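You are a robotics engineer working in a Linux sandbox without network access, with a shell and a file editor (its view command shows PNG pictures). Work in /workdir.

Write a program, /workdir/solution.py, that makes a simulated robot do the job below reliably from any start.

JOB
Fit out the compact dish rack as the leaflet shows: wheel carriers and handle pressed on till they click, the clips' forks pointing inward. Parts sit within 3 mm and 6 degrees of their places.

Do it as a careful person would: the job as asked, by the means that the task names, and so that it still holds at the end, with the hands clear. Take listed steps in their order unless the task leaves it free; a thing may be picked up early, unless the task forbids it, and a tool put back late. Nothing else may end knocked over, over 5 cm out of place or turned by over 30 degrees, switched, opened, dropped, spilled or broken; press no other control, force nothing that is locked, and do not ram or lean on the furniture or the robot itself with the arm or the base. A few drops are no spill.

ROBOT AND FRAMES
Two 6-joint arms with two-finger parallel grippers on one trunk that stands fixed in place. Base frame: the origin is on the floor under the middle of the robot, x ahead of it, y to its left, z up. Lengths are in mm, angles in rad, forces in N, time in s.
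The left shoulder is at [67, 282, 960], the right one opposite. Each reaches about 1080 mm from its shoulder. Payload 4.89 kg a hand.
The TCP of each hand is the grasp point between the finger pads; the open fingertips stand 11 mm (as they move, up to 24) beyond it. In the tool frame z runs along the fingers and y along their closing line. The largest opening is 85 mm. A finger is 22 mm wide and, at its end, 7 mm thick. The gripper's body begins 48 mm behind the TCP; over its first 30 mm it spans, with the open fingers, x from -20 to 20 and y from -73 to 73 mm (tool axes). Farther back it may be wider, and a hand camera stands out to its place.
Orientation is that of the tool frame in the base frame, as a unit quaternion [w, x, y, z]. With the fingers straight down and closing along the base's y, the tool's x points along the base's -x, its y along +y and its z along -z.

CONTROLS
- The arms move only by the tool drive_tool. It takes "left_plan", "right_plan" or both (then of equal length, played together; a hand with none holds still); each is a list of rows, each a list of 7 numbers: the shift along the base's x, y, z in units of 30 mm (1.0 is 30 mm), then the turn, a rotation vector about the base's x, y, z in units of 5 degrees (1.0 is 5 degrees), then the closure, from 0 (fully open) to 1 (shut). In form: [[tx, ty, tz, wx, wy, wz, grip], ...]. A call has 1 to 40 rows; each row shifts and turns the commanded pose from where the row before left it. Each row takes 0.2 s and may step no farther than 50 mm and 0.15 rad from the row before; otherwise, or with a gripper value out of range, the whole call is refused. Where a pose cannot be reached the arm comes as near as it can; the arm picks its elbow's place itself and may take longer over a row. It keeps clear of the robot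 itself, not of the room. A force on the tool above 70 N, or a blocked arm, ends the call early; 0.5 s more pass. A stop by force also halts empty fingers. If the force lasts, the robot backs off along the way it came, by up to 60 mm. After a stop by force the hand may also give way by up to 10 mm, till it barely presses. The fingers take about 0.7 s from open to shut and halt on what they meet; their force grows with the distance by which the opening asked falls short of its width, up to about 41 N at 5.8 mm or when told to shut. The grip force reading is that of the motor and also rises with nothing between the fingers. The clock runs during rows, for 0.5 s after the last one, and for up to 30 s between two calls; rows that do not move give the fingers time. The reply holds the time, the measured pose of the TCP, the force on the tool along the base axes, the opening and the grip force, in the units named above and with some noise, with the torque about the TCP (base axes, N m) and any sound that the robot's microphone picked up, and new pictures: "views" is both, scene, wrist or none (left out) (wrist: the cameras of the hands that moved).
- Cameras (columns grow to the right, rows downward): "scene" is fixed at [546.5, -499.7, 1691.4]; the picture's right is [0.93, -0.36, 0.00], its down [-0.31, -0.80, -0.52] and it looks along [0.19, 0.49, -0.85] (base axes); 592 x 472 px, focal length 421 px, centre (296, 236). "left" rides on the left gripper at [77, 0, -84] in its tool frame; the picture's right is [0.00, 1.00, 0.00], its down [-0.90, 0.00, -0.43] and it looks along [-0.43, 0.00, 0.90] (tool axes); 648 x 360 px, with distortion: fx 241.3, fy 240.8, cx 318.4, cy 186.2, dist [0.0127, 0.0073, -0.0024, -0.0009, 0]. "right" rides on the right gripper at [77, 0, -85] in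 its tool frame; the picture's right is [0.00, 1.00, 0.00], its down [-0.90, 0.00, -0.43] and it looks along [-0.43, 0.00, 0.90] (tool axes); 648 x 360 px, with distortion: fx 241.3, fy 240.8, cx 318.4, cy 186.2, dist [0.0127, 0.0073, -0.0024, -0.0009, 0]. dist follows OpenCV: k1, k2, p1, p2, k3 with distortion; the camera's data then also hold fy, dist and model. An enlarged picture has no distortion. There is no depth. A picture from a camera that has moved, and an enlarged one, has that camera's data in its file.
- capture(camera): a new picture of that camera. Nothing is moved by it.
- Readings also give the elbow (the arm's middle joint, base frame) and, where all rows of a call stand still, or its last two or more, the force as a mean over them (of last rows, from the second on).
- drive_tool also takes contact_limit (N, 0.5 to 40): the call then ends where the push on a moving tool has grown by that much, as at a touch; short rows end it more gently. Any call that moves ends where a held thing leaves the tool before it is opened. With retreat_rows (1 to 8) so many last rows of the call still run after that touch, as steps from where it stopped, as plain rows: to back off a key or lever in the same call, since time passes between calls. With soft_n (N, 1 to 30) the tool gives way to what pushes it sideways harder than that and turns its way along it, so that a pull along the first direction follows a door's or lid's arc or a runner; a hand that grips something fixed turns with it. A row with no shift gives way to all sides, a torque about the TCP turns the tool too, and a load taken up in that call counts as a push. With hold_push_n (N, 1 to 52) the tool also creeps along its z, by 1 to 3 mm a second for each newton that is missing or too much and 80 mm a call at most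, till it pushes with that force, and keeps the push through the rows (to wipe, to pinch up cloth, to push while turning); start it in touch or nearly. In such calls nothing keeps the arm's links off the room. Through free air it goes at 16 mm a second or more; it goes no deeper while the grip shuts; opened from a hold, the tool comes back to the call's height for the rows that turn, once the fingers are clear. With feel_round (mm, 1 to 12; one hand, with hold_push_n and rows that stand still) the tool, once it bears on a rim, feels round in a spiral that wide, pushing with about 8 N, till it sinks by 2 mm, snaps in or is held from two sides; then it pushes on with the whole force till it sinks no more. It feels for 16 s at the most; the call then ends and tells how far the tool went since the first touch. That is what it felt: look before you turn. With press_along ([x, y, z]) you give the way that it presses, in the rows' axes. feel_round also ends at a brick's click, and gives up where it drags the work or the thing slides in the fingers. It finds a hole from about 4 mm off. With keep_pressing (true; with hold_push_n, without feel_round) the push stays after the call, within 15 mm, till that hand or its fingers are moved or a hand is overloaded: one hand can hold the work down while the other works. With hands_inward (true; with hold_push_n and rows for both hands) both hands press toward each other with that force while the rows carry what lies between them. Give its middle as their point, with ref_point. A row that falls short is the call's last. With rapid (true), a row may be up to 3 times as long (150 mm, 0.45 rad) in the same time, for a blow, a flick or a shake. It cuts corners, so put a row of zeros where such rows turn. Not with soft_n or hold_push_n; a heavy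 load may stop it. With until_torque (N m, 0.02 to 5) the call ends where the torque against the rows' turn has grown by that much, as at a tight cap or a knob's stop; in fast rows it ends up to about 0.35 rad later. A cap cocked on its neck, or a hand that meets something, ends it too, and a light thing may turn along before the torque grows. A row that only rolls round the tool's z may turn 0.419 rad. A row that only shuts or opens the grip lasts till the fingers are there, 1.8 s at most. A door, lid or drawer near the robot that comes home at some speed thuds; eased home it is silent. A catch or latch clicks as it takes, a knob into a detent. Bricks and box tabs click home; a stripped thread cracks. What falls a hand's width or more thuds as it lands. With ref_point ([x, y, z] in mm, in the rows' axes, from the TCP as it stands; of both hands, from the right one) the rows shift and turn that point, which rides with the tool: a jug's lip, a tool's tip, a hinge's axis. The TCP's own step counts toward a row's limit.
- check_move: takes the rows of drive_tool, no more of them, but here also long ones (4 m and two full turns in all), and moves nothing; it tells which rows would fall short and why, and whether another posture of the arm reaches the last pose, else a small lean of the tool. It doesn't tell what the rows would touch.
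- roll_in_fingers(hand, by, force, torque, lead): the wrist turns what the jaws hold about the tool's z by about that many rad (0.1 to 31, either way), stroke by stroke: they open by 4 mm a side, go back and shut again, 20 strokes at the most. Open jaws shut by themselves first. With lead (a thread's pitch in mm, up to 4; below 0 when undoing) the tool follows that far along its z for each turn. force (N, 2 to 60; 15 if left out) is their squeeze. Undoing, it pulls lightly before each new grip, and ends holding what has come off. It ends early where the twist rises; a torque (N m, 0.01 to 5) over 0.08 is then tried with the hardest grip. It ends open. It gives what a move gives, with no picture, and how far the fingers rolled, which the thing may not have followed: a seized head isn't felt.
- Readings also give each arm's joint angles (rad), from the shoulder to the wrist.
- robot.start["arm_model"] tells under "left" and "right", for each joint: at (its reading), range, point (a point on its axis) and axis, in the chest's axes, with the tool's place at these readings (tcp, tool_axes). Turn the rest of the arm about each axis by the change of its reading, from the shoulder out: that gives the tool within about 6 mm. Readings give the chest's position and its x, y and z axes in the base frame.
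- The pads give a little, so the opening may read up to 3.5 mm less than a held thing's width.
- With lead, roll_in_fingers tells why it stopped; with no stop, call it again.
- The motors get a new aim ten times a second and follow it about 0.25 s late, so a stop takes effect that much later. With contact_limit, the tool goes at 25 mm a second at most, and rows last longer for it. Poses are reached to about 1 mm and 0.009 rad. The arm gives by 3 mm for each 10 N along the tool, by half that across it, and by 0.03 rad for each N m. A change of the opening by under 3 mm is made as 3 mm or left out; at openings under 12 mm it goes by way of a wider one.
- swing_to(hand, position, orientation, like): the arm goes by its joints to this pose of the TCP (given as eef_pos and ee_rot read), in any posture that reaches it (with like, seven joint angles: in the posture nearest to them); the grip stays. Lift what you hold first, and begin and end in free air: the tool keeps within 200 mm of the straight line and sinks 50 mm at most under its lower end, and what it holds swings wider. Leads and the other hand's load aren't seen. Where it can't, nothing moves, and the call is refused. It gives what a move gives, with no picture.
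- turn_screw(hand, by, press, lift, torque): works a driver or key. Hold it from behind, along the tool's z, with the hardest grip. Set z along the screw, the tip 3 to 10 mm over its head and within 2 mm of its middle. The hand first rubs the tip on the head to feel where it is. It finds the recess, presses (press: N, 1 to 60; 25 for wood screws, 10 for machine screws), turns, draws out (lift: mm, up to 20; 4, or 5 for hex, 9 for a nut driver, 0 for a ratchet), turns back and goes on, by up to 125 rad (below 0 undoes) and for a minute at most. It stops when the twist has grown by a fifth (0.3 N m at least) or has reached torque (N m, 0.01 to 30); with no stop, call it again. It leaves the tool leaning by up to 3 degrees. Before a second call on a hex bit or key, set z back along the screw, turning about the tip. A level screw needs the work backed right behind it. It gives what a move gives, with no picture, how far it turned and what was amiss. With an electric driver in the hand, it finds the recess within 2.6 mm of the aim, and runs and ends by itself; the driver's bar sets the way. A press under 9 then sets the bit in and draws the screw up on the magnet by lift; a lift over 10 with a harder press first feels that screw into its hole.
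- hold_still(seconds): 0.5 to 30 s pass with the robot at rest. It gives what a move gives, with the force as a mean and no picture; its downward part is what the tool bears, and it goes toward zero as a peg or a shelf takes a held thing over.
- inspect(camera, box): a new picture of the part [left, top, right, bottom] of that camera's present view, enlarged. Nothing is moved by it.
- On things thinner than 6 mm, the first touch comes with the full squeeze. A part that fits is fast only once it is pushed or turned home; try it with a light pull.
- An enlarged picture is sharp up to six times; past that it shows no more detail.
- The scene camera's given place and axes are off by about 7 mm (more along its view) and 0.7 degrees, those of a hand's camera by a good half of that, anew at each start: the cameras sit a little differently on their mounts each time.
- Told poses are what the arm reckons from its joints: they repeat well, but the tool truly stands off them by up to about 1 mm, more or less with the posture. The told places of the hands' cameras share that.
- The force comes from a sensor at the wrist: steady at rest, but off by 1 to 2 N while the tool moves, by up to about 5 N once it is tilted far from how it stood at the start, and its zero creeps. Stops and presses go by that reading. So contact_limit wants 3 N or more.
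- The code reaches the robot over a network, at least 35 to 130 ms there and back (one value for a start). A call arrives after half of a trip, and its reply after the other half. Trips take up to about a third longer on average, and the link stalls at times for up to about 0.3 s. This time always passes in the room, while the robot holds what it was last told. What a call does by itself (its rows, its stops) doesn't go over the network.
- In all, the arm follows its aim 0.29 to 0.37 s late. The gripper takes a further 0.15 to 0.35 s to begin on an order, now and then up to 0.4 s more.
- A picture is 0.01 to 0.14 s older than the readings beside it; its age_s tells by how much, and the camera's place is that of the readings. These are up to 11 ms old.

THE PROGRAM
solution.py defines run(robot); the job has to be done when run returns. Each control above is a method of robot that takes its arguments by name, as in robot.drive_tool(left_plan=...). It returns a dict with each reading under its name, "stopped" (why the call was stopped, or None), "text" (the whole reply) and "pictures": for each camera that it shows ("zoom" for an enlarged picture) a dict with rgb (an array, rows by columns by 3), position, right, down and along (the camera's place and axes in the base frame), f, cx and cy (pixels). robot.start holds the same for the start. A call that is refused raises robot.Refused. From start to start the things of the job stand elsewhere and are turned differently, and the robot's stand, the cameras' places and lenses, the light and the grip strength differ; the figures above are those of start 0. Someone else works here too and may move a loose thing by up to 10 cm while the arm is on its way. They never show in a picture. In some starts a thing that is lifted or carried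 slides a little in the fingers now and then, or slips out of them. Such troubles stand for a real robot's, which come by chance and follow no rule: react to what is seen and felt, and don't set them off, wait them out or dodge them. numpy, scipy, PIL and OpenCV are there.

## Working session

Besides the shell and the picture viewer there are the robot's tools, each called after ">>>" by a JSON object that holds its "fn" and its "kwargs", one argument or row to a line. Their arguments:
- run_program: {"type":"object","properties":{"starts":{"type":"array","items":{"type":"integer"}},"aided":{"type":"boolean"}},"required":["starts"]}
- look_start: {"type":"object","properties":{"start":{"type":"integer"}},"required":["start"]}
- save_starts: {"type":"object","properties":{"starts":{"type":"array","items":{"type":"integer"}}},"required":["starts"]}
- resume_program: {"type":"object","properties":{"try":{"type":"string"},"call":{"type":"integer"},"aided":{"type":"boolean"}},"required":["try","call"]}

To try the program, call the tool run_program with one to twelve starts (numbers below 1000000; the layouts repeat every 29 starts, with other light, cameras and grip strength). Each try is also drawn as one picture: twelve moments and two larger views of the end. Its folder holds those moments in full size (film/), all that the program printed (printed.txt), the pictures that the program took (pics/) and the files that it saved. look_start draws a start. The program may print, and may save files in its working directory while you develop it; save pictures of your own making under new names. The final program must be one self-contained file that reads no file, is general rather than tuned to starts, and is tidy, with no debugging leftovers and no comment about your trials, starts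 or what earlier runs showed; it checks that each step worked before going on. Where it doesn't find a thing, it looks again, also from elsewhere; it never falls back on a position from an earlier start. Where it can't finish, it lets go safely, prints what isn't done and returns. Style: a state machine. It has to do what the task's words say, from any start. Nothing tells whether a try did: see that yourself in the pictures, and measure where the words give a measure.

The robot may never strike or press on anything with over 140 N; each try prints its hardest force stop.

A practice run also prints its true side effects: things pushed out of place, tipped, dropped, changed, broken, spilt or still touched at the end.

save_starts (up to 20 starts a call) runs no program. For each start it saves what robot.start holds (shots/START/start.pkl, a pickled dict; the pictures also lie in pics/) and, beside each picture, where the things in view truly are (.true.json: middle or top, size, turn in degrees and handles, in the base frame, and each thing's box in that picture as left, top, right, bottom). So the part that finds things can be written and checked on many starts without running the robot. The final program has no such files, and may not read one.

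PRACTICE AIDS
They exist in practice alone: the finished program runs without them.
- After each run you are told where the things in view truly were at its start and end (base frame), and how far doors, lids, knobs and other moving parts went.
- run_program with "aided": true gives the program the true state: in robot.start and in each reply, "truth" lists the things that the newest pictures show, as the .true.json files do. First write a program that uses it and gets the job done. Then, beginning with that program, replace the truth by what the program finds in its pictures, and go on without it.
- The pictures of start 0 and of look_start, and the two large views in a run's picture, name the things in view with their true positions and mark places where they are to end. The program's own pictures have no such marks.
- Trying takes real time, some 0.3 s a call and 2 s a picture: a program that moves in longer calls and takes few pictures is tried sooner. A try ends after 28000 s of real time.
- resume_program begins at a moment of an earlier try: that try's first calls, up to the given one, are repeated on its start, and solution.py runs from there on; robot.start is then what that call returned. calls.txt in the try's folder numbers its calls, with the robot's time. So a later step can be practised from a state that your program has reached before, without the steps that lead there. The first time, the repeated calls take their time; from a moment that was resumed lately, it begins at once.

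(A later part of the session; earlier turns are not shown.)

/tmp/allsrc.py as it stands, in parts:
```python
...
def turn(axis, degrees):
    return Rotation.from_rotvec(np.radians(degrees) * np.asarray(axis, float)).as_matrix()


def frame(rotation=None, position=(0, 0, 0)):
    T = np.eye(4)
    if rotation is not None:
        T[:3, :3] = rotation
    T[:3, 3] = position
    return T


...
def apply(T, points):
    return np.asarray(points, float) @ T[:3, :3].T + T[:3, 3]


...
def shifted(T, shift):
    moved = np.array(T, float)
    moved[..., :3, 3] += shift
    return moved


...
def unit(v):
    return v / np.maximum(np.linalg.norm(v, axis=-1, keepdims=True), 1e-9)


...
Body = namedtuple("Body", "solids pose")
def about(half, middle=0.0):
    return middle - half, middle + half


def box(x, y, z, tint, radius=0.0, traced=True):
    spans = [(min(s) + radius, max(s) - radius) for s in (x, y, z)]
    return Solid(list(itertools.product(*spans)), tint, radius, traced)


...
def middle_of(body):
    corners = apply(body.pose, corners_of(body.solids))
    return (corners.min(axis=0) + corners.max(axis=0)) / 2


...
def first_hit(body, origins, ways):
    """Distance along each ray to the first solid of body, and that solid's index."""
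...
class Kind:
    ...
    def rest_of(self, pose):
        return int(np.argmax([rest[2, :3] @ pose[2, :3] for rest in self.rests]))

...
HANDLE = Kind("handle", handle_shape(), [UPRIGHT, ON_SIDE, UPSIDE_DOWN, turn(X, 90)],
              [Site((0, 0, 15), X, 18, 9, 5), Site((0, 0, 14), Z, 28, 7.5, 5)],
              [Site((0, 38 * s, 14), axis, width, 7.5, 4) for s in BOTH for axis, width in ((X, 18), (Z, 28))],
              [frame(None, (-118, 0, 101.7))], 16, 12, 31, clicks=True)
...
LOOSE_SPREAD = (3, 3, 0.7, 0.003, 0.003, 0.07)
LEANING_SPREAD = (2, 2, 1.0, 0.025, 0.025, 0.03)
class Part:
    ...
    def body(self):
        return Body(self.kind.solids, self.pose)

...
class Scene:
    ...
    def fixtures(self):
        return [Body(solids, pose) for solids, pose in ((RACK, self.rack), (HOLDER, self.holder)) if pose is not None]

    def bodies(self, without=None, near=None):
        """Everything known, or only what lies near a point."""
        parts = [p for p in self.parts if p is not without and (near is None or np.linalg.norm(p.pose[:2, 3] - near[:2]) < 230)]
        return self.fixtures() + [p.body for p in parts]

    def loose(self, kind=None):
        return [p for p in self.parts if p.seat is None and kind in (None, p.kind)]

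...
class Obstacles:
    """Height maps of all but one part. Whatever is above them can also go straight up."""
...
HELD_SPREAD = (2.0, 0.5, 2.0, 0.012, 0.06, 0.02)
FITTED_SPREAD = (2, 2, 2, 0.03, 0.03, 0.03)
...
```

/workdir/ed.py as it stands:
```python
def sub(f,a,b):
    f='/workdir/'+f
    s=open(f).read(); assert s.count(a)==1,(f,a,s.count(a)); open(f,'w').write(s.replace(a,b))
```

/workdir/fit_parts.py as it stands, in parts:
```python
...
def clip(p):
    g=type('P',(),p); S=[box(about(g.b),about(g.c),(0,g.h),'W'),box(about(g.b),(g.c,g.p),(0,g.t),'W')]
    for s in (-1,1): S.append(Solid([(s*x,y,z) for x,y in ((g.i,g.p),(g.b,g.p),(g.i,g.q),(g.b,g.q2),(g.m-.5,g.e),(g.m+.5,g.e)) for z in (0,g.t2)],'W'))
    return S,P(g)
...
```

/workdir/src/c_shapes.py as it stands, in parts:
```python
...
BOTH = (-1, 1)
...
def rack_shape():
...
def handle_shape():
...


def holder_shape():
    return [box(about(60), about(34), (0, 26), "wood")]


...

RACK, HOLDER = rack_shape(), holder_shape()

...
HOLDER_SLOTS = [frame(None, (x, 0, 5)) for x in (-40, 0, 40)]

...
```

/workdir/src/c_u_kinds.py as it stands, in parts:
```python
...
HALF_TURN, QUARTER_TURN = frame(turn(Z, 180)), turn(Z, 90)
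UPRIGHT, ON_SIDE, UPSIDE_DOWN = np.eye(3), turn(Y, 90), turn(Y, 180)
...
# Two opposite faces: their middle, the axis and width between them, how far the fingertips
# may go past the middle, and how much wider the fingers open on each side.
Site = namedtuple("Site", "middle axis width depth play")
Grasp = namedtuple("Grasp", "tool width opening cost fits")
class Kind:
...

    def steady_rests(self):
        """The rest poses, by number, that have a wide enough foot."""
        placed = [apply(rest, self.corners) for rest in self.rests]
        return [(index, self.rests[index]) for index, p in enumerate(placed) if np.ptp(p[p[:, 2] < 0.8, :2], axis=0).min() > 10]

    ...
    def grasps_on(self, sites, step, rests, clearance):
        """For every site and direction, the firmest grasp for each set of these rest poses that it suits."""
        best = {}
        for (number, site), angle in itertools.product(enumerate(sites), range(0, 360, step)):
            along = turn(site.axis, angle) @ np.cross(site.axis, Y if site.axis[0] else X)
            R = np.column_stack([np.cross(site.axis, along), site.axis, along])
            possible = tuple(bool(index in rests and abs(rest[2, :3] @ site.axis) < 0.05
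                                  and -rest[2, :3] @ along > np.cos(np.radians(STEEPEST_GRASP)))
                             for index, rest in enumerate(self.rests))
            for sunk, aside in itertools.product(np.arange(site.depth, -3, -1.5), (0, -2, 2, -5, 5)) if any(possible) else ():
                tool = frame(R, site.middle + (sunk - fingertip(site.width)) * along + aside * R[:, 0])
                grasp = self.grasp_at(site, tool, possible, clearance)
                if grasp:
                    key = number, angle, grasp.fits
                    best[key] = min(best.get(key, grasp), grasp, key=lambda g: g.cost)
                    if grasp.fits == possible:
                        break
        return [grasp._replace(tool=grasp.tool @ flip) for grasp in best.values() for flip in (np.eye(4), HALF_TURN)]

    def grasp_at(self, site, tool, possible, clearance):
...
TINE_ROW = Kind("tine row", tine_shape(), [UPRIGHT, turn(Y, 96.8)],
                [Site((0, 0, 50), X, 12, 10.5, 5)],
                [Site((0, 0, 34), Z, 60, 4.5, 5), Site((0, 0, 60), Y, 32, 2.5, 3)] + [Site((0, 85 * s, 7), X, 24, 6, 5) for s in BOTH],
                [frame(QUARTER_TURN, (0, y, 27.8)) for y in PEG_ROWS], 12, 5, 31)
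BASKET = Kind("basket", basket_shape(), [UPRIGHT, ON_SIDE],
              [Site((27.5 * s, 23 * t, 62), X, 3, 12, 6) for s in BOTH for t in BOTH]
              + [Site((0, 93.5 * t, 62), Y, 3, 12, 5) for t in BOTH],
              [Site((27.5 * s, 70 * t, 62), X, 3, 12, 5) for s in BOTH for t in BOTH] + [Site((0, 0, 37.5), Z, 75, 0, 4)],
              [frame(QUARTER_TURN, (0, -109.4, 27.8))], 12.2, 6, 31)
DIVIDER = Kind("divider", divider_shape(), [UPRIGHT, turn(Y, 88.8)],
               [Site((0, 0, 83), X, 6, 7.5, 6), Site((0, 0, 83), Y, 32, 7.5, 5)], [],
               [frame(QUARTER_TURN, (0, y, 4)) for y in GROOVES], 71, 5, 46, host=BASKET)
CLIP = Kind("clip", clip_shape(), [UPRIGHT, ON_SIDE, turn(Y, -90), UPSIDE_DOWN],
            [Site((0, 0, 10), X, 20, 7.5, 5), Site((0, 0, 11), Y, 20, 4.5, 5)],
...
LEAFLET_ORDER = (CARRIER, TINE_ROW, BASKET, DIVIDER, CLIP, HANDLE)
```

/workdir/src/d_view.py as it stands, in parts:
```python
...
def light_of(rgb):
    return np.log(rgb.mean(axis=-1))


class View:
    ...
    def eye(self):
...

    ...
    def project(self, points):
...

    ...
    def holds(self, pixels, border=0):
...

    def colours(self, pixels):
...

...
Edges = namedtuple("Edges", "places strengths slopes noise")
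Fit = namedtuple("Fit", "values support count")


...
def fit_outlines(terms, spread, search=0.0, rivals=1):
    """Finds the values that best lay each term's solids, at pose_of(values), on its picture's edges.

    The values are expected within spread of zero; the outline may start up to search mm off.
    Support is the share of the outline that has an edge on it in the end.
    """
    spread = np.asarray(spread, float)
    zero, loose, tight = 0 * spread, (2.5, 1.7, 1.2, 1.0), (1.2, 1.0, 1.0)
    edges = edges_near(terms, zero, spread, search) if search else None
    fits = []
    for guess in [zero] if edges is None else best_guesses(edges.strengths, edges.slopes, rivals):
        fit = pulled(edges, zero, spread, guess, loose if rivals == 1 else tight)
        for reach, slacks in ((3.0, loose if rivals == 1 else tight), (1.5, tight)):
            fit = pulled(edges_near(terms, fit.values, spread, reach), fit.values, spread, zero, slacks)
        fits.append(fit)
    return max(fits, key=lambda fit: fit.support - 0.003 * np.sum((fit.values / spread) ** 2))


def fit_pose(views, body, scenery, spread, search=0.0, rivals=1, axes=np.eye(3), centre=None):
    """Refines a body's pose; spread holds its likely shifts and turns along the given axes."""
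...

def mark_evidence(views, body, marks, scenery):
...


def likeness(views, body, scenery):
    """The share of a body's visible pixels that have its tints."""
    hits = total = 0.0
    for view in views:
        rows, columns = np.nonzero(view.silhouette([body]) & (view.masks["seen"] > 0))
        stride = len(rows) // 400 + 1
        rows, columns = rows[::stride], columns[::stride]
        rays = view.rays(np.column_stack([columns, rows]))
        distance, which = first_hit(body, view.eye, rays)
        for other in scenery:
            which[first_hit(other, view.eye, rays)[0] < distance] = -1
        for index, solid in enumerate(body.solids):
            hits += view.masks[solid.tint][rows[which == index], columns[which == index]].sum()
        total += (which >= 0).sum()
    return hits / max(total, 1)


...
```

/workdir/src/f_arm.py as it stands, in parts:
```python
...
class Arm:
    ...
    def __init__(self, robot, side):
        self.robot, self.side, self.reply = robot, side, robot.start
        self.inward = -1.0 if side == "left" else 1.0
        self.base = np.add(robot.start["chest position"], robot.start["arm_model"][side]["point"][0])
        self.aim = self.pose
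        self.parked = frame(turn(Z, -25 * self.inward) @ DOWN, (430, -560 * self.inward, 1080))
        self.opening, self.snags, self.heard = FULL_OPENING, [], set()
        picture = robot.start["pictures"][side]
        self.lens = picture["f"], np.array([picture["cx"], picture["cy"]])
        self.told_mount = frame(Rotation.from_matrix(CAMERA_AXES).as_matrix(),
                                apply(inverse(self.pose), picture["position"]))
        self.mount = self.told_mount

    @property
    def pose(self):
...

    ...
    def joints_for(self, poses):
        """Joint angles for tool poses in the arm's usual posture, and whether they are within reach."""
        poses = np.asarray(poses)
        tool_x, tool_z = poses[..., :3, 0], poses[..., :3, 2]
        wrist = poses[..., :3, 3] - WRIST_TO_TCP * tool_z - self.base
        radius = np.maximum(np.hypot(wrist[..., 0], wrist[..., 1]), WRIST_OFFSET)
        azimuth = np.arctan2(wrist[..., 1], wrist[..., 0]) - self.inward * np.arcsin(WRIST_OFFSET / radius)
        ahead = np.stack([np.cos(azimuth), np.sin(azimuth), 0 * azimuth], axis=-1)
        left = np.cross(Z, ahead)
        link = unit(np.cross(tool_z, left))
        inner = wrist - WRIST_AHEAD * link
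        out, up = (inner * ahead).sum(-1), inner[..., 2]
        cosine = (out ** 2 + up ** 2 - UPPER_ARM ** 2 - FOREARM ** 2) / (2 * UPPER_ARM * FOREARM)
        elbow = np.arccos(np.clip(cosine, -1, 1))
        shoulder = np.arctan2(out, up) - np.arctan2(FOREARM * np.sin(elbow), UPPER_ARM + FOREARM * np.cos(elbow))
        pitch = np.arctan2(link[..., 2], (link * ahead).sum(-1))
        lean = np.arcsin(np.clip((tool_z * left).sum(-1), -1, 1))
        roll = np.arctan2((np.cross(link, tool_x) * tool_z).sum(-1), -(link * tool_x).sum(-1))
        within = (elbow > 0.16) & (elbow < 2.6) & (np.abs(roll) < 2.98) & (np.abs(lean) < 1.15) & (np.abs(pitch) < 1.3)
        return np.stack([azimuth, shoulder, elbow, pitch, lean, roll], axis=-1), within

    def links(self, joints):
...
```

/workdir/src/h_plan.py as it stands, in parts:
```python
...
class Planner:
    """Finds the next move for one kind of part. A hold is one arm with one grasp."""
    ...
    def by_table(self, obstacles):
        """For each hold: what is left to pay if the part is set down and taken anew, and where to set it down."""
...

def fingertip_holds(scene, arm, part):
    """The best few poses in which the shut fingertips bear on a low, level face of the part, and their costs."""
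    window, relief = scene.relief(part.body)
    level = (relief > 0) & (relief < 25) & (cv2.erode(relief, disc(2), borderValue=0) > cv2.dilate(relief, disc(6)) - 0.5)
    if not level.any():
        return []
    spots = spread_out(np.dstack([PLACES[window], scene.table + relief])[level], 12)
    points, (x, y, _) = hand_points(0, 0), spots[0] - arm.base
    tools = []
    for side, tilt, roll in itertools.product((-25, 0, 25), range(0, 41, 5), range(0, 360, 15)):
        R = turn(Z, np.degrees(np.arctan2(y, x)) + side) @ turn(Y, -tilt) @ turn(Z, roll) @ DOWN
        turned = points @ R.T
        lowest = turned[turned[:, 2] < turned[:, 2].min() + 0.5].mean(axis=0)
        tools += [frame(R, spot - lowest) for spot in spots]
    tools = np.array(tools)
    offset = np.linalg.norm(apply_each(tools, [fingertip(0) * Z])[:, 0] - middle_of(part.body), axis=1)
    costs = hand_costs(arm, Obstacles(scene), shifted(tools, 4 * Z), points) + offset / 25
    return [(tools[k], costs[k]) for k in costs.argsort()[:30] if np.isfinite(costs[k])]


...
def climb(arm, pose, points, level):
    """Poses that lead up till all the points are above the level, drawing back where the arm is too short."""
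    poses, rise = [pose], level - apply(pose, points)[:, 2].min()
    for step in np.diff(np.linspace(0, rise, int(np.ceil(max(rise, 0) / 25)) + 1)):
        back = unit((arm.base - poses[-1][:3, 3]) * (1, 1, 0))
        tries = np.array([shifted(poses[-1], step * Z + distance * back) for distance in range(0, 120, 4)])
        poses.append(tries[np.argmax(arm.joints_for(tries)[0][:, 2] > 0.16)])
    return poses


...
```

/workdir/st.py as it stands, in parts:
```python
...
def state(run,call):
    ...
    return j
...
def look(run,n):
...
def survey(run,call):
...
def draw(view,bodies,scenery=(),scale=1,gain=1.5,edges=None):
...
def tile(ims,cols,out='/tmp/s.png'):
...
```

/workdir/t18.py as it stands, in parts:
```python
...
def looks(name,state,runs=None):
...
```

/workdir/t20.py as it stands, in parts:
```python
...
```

View /tmp/s.png

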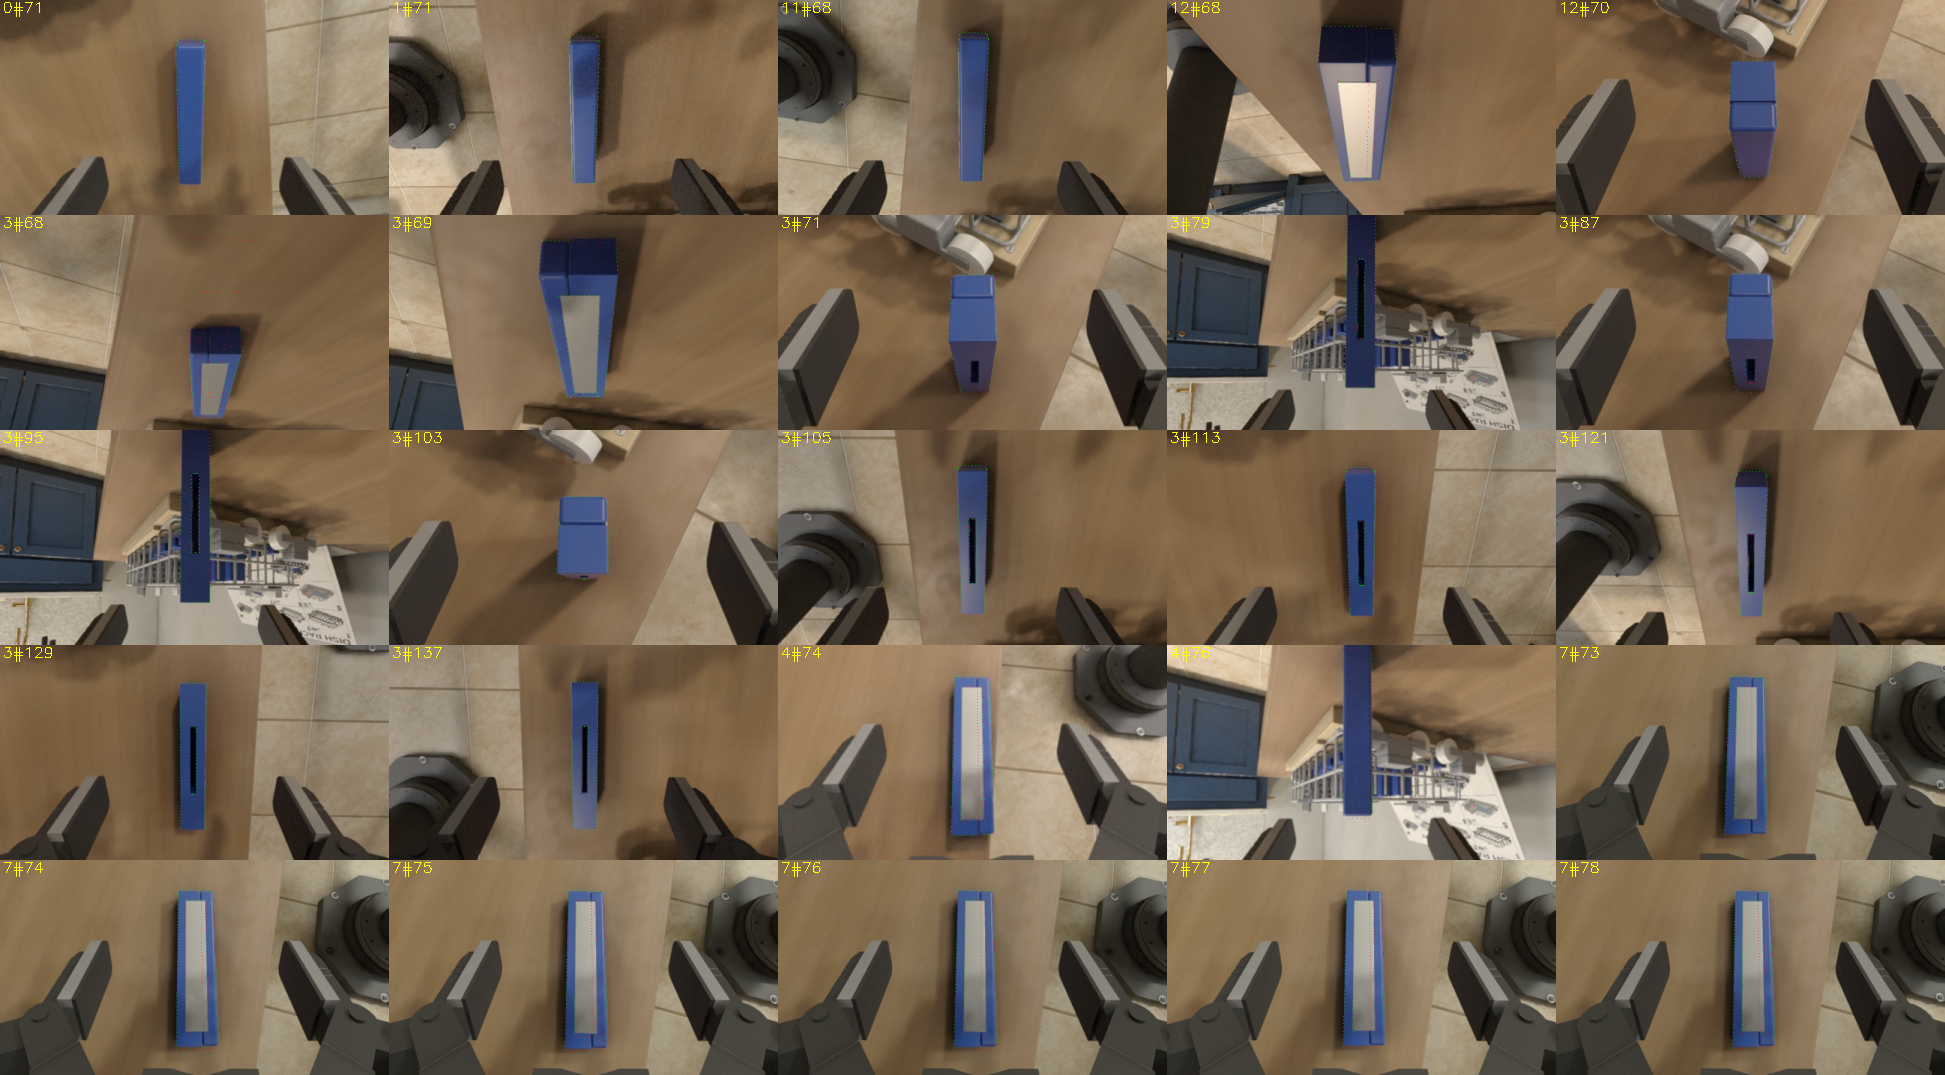

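```bash
cd /workdir && export OMP_NUM_THREADS=1 && python3 - <<'EOF'
from ed import sub
s=open('src/d_view.py').read()
a=s.index('def mark_evidence('); b=s.index('def likeness(')
new='''def mark_evidence(views, body, marks, scenery):
    """How much the views speak for these dark lines on a body; negative where its surface is plain there."""
    evidence = 0.0
    for view, (middle, along, across) in itertools.product(views, marks):
        grid = apply(body.pose, middle + np.linspace(-1, 1, 5)[:, None, None] * along + np.linspace(-1, 1, 11)[:, None] * across)
        pixels, ways = view.project(grid)[0], (grid - view.eye).reshape(-1, 3)
        hits = np.min([first_hit(other, view.eye, unit(ways))[0] for other in (body, view.fingers, *scenery)], axis=0)
        area = cv2.contourArea(pixels[[0, 0, -1, -1], [0, -1, -1, 0]].astype(np.float32))
        width = area / max(np.linalg.norm(pixels[0, 5] - pixels[-1, 5]), 1.0)
        if view.holds(pixels).all() and width > 5 and np.all(hits > np.linalg.norm(ways, axis=1) - 1):
            light = light_of(view.colours(pixels)).mean(axis=0)
            evidence += np.clip(min(light[:3].max(), light[-3:].max()) - light[2:-2].min(), 0, 0.4) - 0.12
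    return evidence


'''
open('src/d_view.py','w').write(s[:a]+new+s[b:])
sub('src/c_shapes.py','''    return ([box(about(9), about(55), (0, 18), "blue"), box(about(9), about(55), (18, 28), "blue", 1.5)]
            + [box((9 * s, 9.2 * s), about(47), (6, 22), "steel") for s in BOTH]
            + [box(about(2.5), about(25), (-0.05, 0), "slot")])
''','''    return ([box(about(9), about(55), (0, 28), "blue", 0.5), box(about(2.5), about(25), (-0.05, 0), "slot", traced=False)]
            + [box((9 * s, 9.2 * s), about(47), (6, 22), "steel") for s in BOTH])
''')
sub('src/c_shapes.py','''RACK, HOLDER = rack_shape(), holder_shape()
''','''RACK, HOLDER = rack_shape(), holder_shape()

# Only its slot and a seam tell the handle from one that is turned over. Each: middle, half length, half width.
HANDLE_MARKS = ([((0, 0, 0), 20 * Y, 7 * X)] + [((0, 55 * t, 18), 6 * X, 4.5 * Z) for t in BOTH]
                + [((9 * s, 51 * t, 18), 2 * Y, 4.5 * Z) for s in BOTH for t in BOTH])
TURNED_OVER = frame(turn(Y, 180), (0, 0, 28))
''')
EOF
cat > t23.py <<'EOF'
from st import *
from t18 import looks
out=[]
for state_ in ('approach','sight'):
  for run,n in looks('handle',state_):
    if n>96 or (run=='014_start7' and 74<n<82): continue
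    v,so,p0,p,sc=look(run,n)
    if state_=='sight': q,f=fit_pose([v],Body(so,p0),sc,HELD_SPREAD,10,5,axes=v.tool[:3,:3],centre=v.tool[:3,3])
    else: q,f=fit_pose([v],Body(so,p0),sc,LOOSE_SPREAD,10,5)
    e=[mark_evidence([v],Body(so,T),HANDLE_MARKS,sc) for T in (q,q@TURNED_OVER)]
    out.append('%s %s#%d r%d %.2f e%+.2f'%(state_[0],run[9:],n,HANDLE.rest_of(q),f.support,e[0]-e[1]))
print(' | '.join(out))
for run in sorted(glob.glob('runs/01[34]_start*')):
    run=run[5:]
    if not glob.glob(f'runs/{run}/state024.gz'): continue
    j=state(run,24); V=survey(run,24); h=j.scene.loose(HANDLE)
    if not h: print(run,'no handle'); continue
    sc=j.scene.bodies(h[0]); q,f=fit_pose(V,h[0].body,sc,LOOSE_SPREAD,6)
    print(run,HANDLE.rest_of(q),round(f.support,2),np.array([mark_evidence(V,Body(HANDLE.solids,T),HANDLE_MARKS,j.scene.fixtures()) for T in (q,q@TURNED_OVER)]))
EOF
python3 t23.py
```

```text
a 0#71 r0 0.91 e+0.11 | a 1#71 r0 0.92 e+0.12 | a 11#68 r0 0.94 e+0.12 | a 12#68 r1 0.81 e+0.50 | a 12#70 r3 0.98 e+0.51 | a 3#68 r1 0.29 e-0.00 | a 3#69 r1 0.84 e-0.93 | a 3#71 r3 0.86 e-0.68 | a 3#79 r3 0.95 e-0.28 | a 3#87 r3 0.85 e-0.65 | a 3#95 r3 0.96 e-0.28 | a 4#74 r1 0.83 e+0.64 | a 4#76 r5 0.81 e+0.11 | a 7#73 r1 0.69 e+0.33 | a 7#74 r1 0.63 e+0.66 | a 7#82 r1 0.77 e-0.93 | a 7#83 r1 0.77 e-0.77 | a 7#85 r3 0.84 e-0.67 | a 7#93 r3 0.99 e-0.28 | s 0#72 r0 0.92 e+0.21 | s 1#72 r0 0.99 e+0.42 | s 11#69 r0 0.67 e+0.40 | s 12#69 r3 0.72 e+0.31 | s 12#71 r0 0.87 e+0.48 | s 3#70 r3 0.67 e-0.49 | s 3#72 r0 0.81 e-0.30 | s 3#74 r0 0.80 e-0.36 | s 3#76 r0 0.87 e-0.37 | s 3#78 r3 0.98 e-0.52 | s 3#80 r0 0.85 e+0.00 | s 3#82 r0 0.80 e+0.00 | s 3#84 r0 0.93 e-0.28 | s 3#86 r3 0.96 e-0.28 | s 3#88 r0 0.88 e-0.28 | s 3#90 r0 0.94 e-0.29 | s 3#92 r0 0.94 e-0.28 | s 3#94 r3 0.98 e-0.44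 | s 3#96 r0 1.00 e-0.28 | s 4#75 r5 0.98 e+0.54 | s 4#77 r0 1.00 e+0.11 | s 7#84 r3 0.69 e-0.51 | s 7#86 r0 0.73 e-0.43 | s 7#88 r0 0.86 e-0.43 | s 7#90 r0 0.96 e-0.41 | s 7#92 r3 0.98 e-0.49 | s 7#94 r0 0.93 e-0.28
013_start0 0 0.8 [-0.09 -0.58]
014_start1 0 0.66 [-0.09 -0.6 ]
014_start10 0 0.88 [-0.09 -0.33]
014_start11 0 0.7 [-0.24 -0.58]
014_start12 1 0.89 [-0.19 -0.47]
014_start2 1 0.87 [-0.11 -1.25]
014_start3 1 0.99 [-0.47  0.1 ]
014_start4 1 0.98 [-0.1  -0.46]
014_start5 1 0.92 [ 0.43 -1.16]
014_start6 1 0.9 [ 0.57 -1.12]
014_start7 1 0.9 [ 0.79 -1.16]
```

```bash
cd /workdir && export OMP_NUM_THREADS=1 && cat > t24.py <<'EOF'
from st import *
ims=[]
for run,n in (('014_start7',74),('014_start4',74),('014_start3',69),('014_start12',68)):
    v,so,p0,p,sc=look(run,n)
    q,f=fit_pose([v],Body(so,p),sc,LOOSE_SPREAD,10,5)
    print(f.support,f.values, q[2,3])
    im=draw(v,[Body(so,q)],sc,scale=2.5,edges=True); x=int(v.project(middle_of(Body(so,q)))[0][0]*2.5)
    ims.append(im[:,x-190:x+190])
tile(ims,4)
EOF
python3 t24.py
```

```text
0.7884615384615384 [ 0.29 -0.07 -0.61  0.   -0.    0.01] 749.3417765107492
0.861244019138756 [ 0.05 -0.02 -0.57  0.    0.    0.  ] 749.1784742611345
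0.8300653594771242 [ 0.64 -1.53 -0.49  0.    0.    0.  ] 749.130920222589
0.7985337967593921 [-0.24 -1.04 -0.74  0.    0.   -0.  ] 748.434157573531
```

View /tmp/s.png

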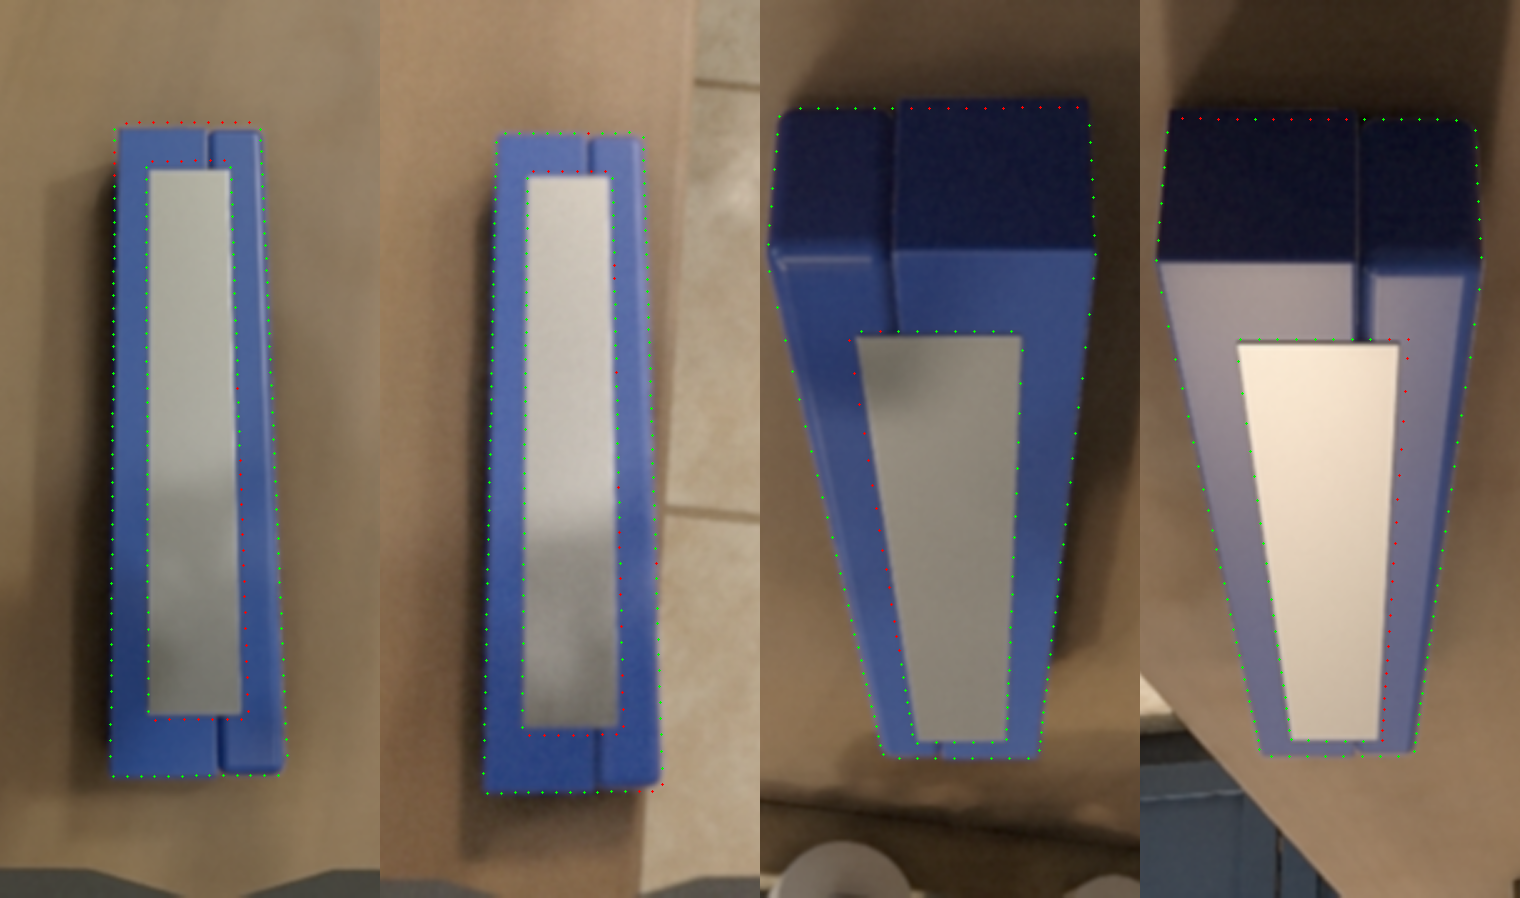

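```bash
cd /workdir && export OMP_NUM_THREADS=1 && cp -r src /tmp/src_backup_1935 && python3 - <<'EOF'
from ed import sub
sub('src/c_shapes.py','about(47), (6, 22), "steel")','about(46.3), (6, 21.1), "steel")')
# kinds
sub('src/c_u_kinds.py','''# may go past the middle, and how much wider the fingers open on each side.
Site = namedtuple("Site", "middle axis width depth play")''','''# may go past the middle, and how much wider the fingers open on each side. A toll makes a
# site a second choice; side is where the camera should be to see the part well.
Site = namedtuple("Site", "middle axis width depth play toll side", defaults=(0, (0, 0, 0)))''')
sub('src/c_u_kinds.py','''        return [grasp._replace(tool=grasp.tool @ flip) for grasp in best.values() for flip in (np.eye(4), HALF_TURN)]
''','''        return [grasp._replace(tool=tool, cost=grasp.cost + sites[number].toll + 4 * (tool[:3, 0] @ sites[number].side < 0))
                for (number, _, _), grasp in best.items() for tool in (grasp.tool, grasp.tool @ HALF_TURN)]
''')
sub('src/c_u_kinds.py','''                [Site((0, 0, 50), X, 12, 10.5, 5)],
                [Site((0, 0, 34), Z, 60, 4.5, 5), Site((0, 0, 60), Y, 32, 2.5, 3)] + [''','''                [Site((0, 0, 50), X, 12, 10.5, 5), Site((0, 0, 55), Y, 32, 7.5, 2.5, toll=3)],
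                [Site((0, 0, 34), Z, 60, 4.5, 5)] + [''')
sub('src/c_u_kinds.py','''X, 3, 12, 6) for s in BOTH for t in BOTH]
              + [Site((0, 93.5 * t, 62), Y, 3, 12, 5) for t in BOTH],''','''X, 3, 12, 6, side=t * Y) for s in BOTH for t in BOTH]
              + [Site((0, 93.5 * t, 62), Y, 3, 12, 5, toll=4) for t in BOTH],''')
sub('src/c_u_kinds.py','[UPRIGHT, ON_SIDE, turn(Y, -90), UPSIDE_DOWN]','[UPRIGHT, ON_SIDE, turn(Y, -90), UPSIDE_DOWN, turn(X, 90)]')
sub('src/c_u_kinds.py','''    def steady_rests(self):''','''    def offset(self, pose, other):
        """The farthest that any point of the part lies apart between two poses."""
        return np.linalg.norm(apply(pose, self.points) - apply(other, self.points), axis=1).max()

    def steady_rests(self):''')
# arm
sub('src/f_arm.py','''        return np.stack([azimuth, shoulder, elbow, pitch, lean, roll], axis=-1), within
''','''        meets_forearm = (-self.inward * lean > 0.92) & (pitch > -0.05)
        return np.stack([azimuth, shoulder, elbow, pitch, lean, roll], axis=-1), within & ~meets_forearm

    def drawn_back(self, pose):
        """The pose, brought as much nearer as the arm needs to reach it."""
        back = unit((self.base - pose[:3, 3]) * (1, 1, 0))
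        tries = np.array([shifted(pose, distance * back) for distance in range(0, 120, 4)])
        return tries[np.argmax(self.joints_for(tries)[0][:, 2] > 0.16)]
''')
sub('src/f_arm.py','''        self.mount = self.told_mount
''','''        self.mount, self.finger_view = self.told_mount, None
''')
sub('src/h_plan.py','''        back = unit((arm.base - poses[-1][:3, 3]) * (1, 1, 0))
        tries = np.array([shifted(poses[-1], step * Z + distance * back) for distance in range(0, 120, 4)])
        poses.append(tries[np.argmax(arm.joints_for(tries)[0][:, 2] > 0.16)])
''','''        poses.append(arm.drawn_back(shifted(poses[-1], step * Z)))
''')
sub('src/h_plan.py','''def fingertip_holds(''','''def way_out(scene, arms, move):
    """The move that sets a held part down where it is best taken anew, or else back where it was."""
    kind = move.part.kind
    holds = [*itertools.product(arms, kind.grasps), (move.arm, move.grasp)]
    left, goals = Planner(scene, kind, holds).by_table(Obstacles(scene, move.part))
    return move._replace(goal=goals[-1] if np.isfinite(left[-1]) else move.part.pose, seat=None)


def fingertip_holds(''')
EOF
cat > t25.py <<'EOF'
from st import *
from t18 import looks
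W=dict(sight=(6,.5,6,.015,.25,.02),approach=(6,6,5,.15,.15,.15))
for k in LEAFLET_ORDER:
  for state_ in ('approach','sight','verify'):
    S=[];O=[];ov=[]
    for run,n in looks(k.name,state_):
        if run in('014_start3','014_start7') and k is HANDLE and n>74: continue
        v,so,p0,p,sc=look(run,n)
        if state_=='sight' and k is BASKET and p0[2,3]<775: continue
        opt=dict(axes=v.tool[:3,:3],centre=v.tool[:3,3]) if state_=='sight' else {}
        sp=HELD_SPREAD if state_=='sight' else FITTED_SPREAD if state_=='verify' else LEANING_SPREAD if k is DIVIDER and p0[2,2]>.9 else LOOSE_SPREAD
        q,f=fit_pose([v],Body(so,p0),sc,sp,10,5,**opt); S.append(f.support); O.append(k.offset(q,p0))
        if state_=='verify' and (O[-1]>3.5 or f.support<.6): ov.append('%s#%d %.2f o%.1f'%(run[9:],n,f.support,O[-1]))
        if f.support<.8 and state_ in W:
            w=np.array(W[state_]); q2,f2=fit_pose([v],Body(so,p0),sc,w,22,5,**opt); q2,f2=fit_pose([v],Body(so,q2),sc,w/3,6,3,**opt)
            if f2.support>f.support+.08 or f.support<.55: ov.append('%s#%d %.2f>%.2f o%.0f'%(run[9:],n,f.support,f2.support,k.offset(q,q2)))
    print(k.name,state_,len(S),'supp',np.quantile(S,[0,.1,.5]),'off',np.quantile(O,[.5,.9,1]),' | '.join(ov),flush=True)
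EOF
time python3 t25.py
```

```text
wheel carrier approach 78 supp [0.82 0.9  0.92] off [1.25 2.35 3.74] 
wheel carrier sight 72 supp [0.7  0.79 0.93] off [1.72 2.46 6.63] 
wheel carrier verify 39 supp [0.81 0.87 0.9 ] off [1.1  1.52 2.14] 
tine row approach 49 supp [0.8  0.88 0.95] off [1.29 2.37 2.7 ] 
tine row sight 52 supp [0.75 0.87 0.92] off [1.56 2.22 4.11] 
tine row verify 45 supp [0.27 0.88 0.92] off [1.35 1.77 4.57] 0#45 0.27 o4.6
basket approach 14 supp [0.09 0.89 0.94] off [2.82 5.72 8.28] 1#44 0.09>0.24 o30
basket sight 14 supp [0.7  0.8  0.89] off [3.52 4.42 5.12] 
basket verify 9 supp [0.72 0.74 0.78] off [1.86 3.08 5.11] 4#49 0.78 o5.1
divider approach 33 supp [0.82 0.86 0.98] off [1.72 2.51 4.49] 
divider sight 35 supp [0.69 0.75 0.95] off [ 2.36  8.14 15.07] 10#55 0.72>0.83 o16 | 10#57 0.73>0.97 o9
divider verify 25 supp [0.95 0.97 1.  ] off [1.17 1.95 2.69] 
clip approach 16 supp [0.86 0.92 0.98] off [1.59 3.17 4.03] 
clip sight 16 supp [0.54 0.74 0.86] off [1.5  2.19 2.44] 0#68 0.77>0.86 o1 | 7#66 0.54>0.60 o1
clip verify 14 supp [0.81 0.85 0.98] off [1.84 2.6  2.91] 
handle approach 12 supp [0.23 0.81 0.91] off [ 2.25  4.1  10.64] 3#68 0.23>0.33 o3
handle sight 10 supp [0.65 0.67 0.84] off [2.04 2.48 3.46] 11#69 0.67>1.00 o4 | 12#69 0.77>0.89 o15 | 3#70 0.65>0.86 o17
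handle verify 5 supp [0.92 0.93 0.96] off [1.74 2.6  2.9 ] 
real	1m2.354s
user	0m57.509s
sys	0m0.988s
```

```bash
cd /workdir && export OMP_NUM_THREADS=1 && cat > t26.py <<'EOF'
from st import *
ims=[]
for run,n in (('014_start11',69),('014_start12',69),('014_start3',70)):
    v,so,p0,p,sc=look(run,n); opt=dict(axes=v.tool[:3,:3],centre=v.tool[:3,3])
    q,f=fit_pose([v],Body(so,p0),sc,HELD_SPREAD,10,5,**opt)
    w=np.array((6,.5,6,.015,.25,.02)); q2,f2=fit_pose([v],Body(so,p0),sc,w,22,5,**opt); print(f.values,f2.values); q2,f2=fit_pose([v],Body(so,q2),sc,w/3,6,3,**opt)
    ims+=[draw(v,[Body(so,T)],sc,edges=True) for T in (q,q2)]
v,so,p0,p,sc=look('014_start4',49); q,f=fit_pose([v],Body(so,p0),sc,FITTED_SPREAD,10,5); print(f.values); ims+=[draw(v,[Body(so,T)],sc,edges=True) for T in (p0,q)]
tile(ims,2)
EOF
python3 t26.py
```

```text
[-0.47  0.92  0.62 -0.    0.02  0.02] [-0.13  1.26  2.62 -0.01 -0.02  0.01]
[-1.13 -0.21  0.48 -0.   -0.   -0.  ] [ 1.67 -0.16  6.18 -0.01  0.14 -0.  ]
[-0.76  0.42  1.46 -0.   -0.    0.01] [2.46 0.24 8.   0.   0.17 0.01]
[-0.36 -0.18  2.1  -0.    0.03 -0.01]
```

View /tmp/s.png

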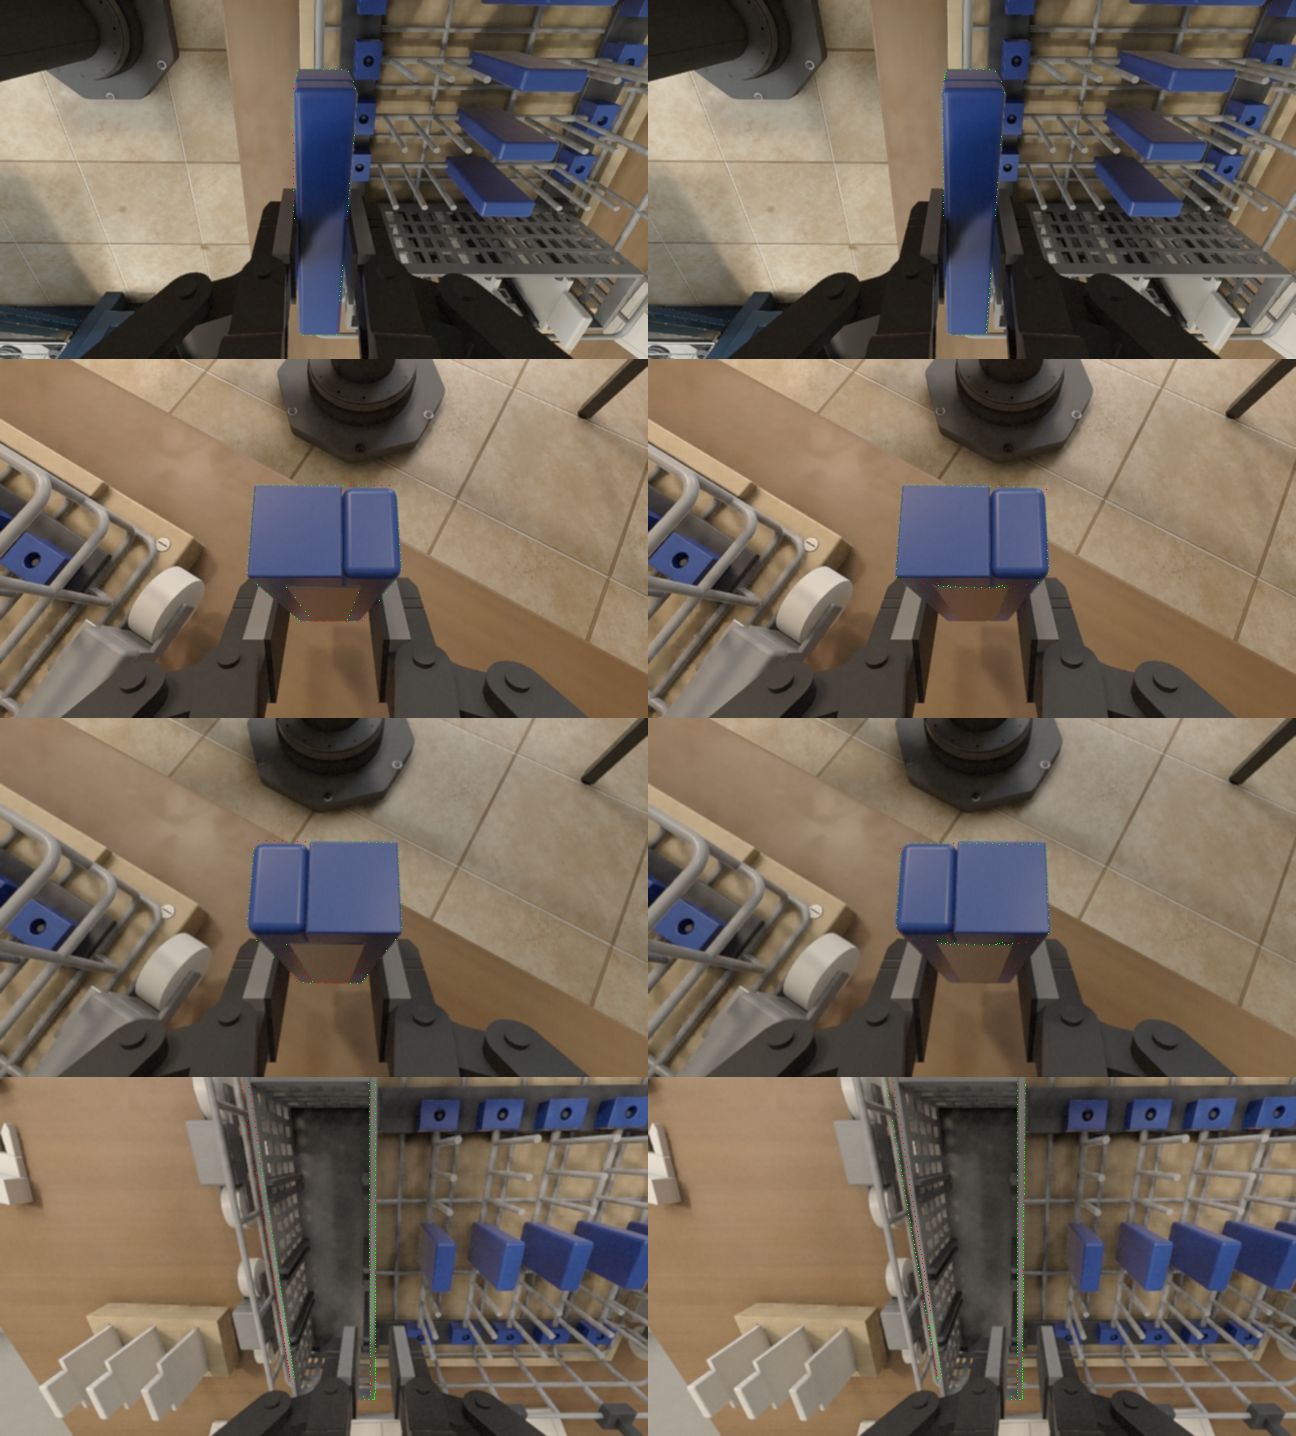

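```bash
cd /workdir && export OMP_NUM_THREADS=1 && python3 - <<'EOF'
from ed import sub
sub('src/d_view.py','''Fit = namedtuple("Fit", "values support count")
''','''

class Fit(namedtuple("Fit", "values support count")):
    """Support is the share of the count of outline points that have an edge on them."""

    def lead_over(self, other):
        """By how much more outline is borne out than in the other fit, as a share."""
        return ((self.support - 0.5) * self.count - (other.support - 0.5) * other.count) / max(other.count, 1)
''')
sub('src/d_view.py','''    Support is the share of the outline that has an edge on it in the end.
''','''    So many rival guesses are followed up.
''')
sub('src/d_view.py','key=lambda fit: fit.support - 0.003','key=lambda fit: fit.lead_over(fits[0]) - 0.003')
sub('src/d_view.py','''def mark_evidence(''','''def fit_far_off(views, body, scenery, spread, **options):
    """Like fit_pose, for a body that may be far from where it is thought to be."""
    pose, _ = fit_pose(views, body, scenery, spread, 22, 5, **options)
    return fit_pose(views, Body(body.solids, pose), scenery, np.divide(spread, 3), 6, 3, **options)


def mark_evidence(''')
sub('t25.py',"w=np.array(W[state_]); q2,f2=fit_pose([v],Body(so,p0),sc,w,22,5,**opt); q2,f2=fit_pose([v],Body(so,q2),sc,w/3,6,3,**opt)","q2,f2=fit_far_off([v],Body(so,p0),sc,W[state_],**opt)")
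sub('t25.py',"if f2.support>f.support+.08 or f.support<.55: ov.append('%s#%d %.2f>%.2f o%.0f'%(run[9:],n,f.support,f2.support,","if f2.lead_over(f)>.06 or f.support<.55: ov.append('%s#%d %.2f>%.2f l%.2f o%.0f'%(run[9:],n,f.support,f2.support,f2.lead_over(f),")
sub('t25.py',"for k in LEAFLET_ORDER:","for k in LEAFLET_ORDER[2:]:")
EOF
time python3 t25.py; python3 t20.py | awk '{printf "%s | ", $0}'
```

```text
basket approach 14 supp [0.09 0.89 0.94] off [2.82 5.72 8.67] 1#44 0.09>0.18 l0.13 o24
basket sight 14 supp [0.7  0.8  0.89] off [3.59 4.18 5.12] 
basket verify 9 supp [0.72 0.74 0.78] off [1.86 3.08 5.11] 4#49 0.78 o5.1
divider approach 33 supp [0.82 0.86 0.98] off [1.72 2.51 4.49] 
divider sight 35 supp [0.69 0.75 0.93] off [ 2.46  8.93 15.07] 10#57 0.73>0.97 l0.26 o9
divider verify 25 supp [0.95 0.97 1.  ] off [1.27 1.95 2.69] 
clip approach 16 supp [0.86 0.92 0.98] off [1.59 3.17 4.03] 
clip sight 16 supp [0.54 0.74 0.86] off [1.5  2.19 2.44] 0#68 0.77>0.86 l0.09 o1 | 7#66 0.54>0.60 l0.05 o1
clip verify 14 supp [0.81 0.85 0.98] off [1.84 2.61 2.91] 
handle approach 12 supp [0.23 0.81 0.91] off [ 2.25  4.1  10.64] 3#68 0.23>0.33 l0.12 o3
handle sight 10 supp [0.65 0.67 0.84] off [2.12 2.5  3.46] 11#69 0.67>1.00 l0.33 o3 | 12#69 0.77>0.89 l0.08 o15 | 3#70 0.65>0.86 l0.17 o17
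handle verify 5 supp [0.92 0.93 0.96] off [1.74 2.6  2.9 ] 
013_start0 51 [ 0.   -0.11 -0.17] 0.69 51 | 013_start0 59 [ 0.02 -1.81 -0.38] 0.73 45 | 014_start1 54 [ 0.03 -0.28 -0.54] 1.0 44 | 014_start10 47 [-0.   -0.26 -0.42] 1.0 38 | 014_start10 53 [-0.01 -0.04  0.04] 0.9 40 | 014_start10 57 [12.24 -0.7   1.46] 0.73 37 | 014_start10 66 [-0.01 -0.01 -0.  ] 0.93 15 | 014_start11 53 [-0.01 -0.45  0.34] 0.85 46 | 014_start12 49 [ 0.   -0.24 -0.63] 0.95 43 | 014_start12 57 [-0.01 -0.17 -0.16] 0.98 42 | 014_start3 53 [ 0.04  0.33 -0.94] 0.95 42 | 014_start4 51 [ 0.06 -2.37 -0.02] 0.97 37 | 014_start4 59 [-0.01 -3.36  0.07] 0.97 37 | 014_start5 62 [ 0.08  4.33 -0.83] 0.96 49 | 014_start5 66 [0.09 7.73 0.89] 0.93 48 | 014_start5 70 [ 0.01  1.04 -1.92] 1.0 60 | 
real	0m25.031s
user	0m22.162s
sys	0m0.299s
```

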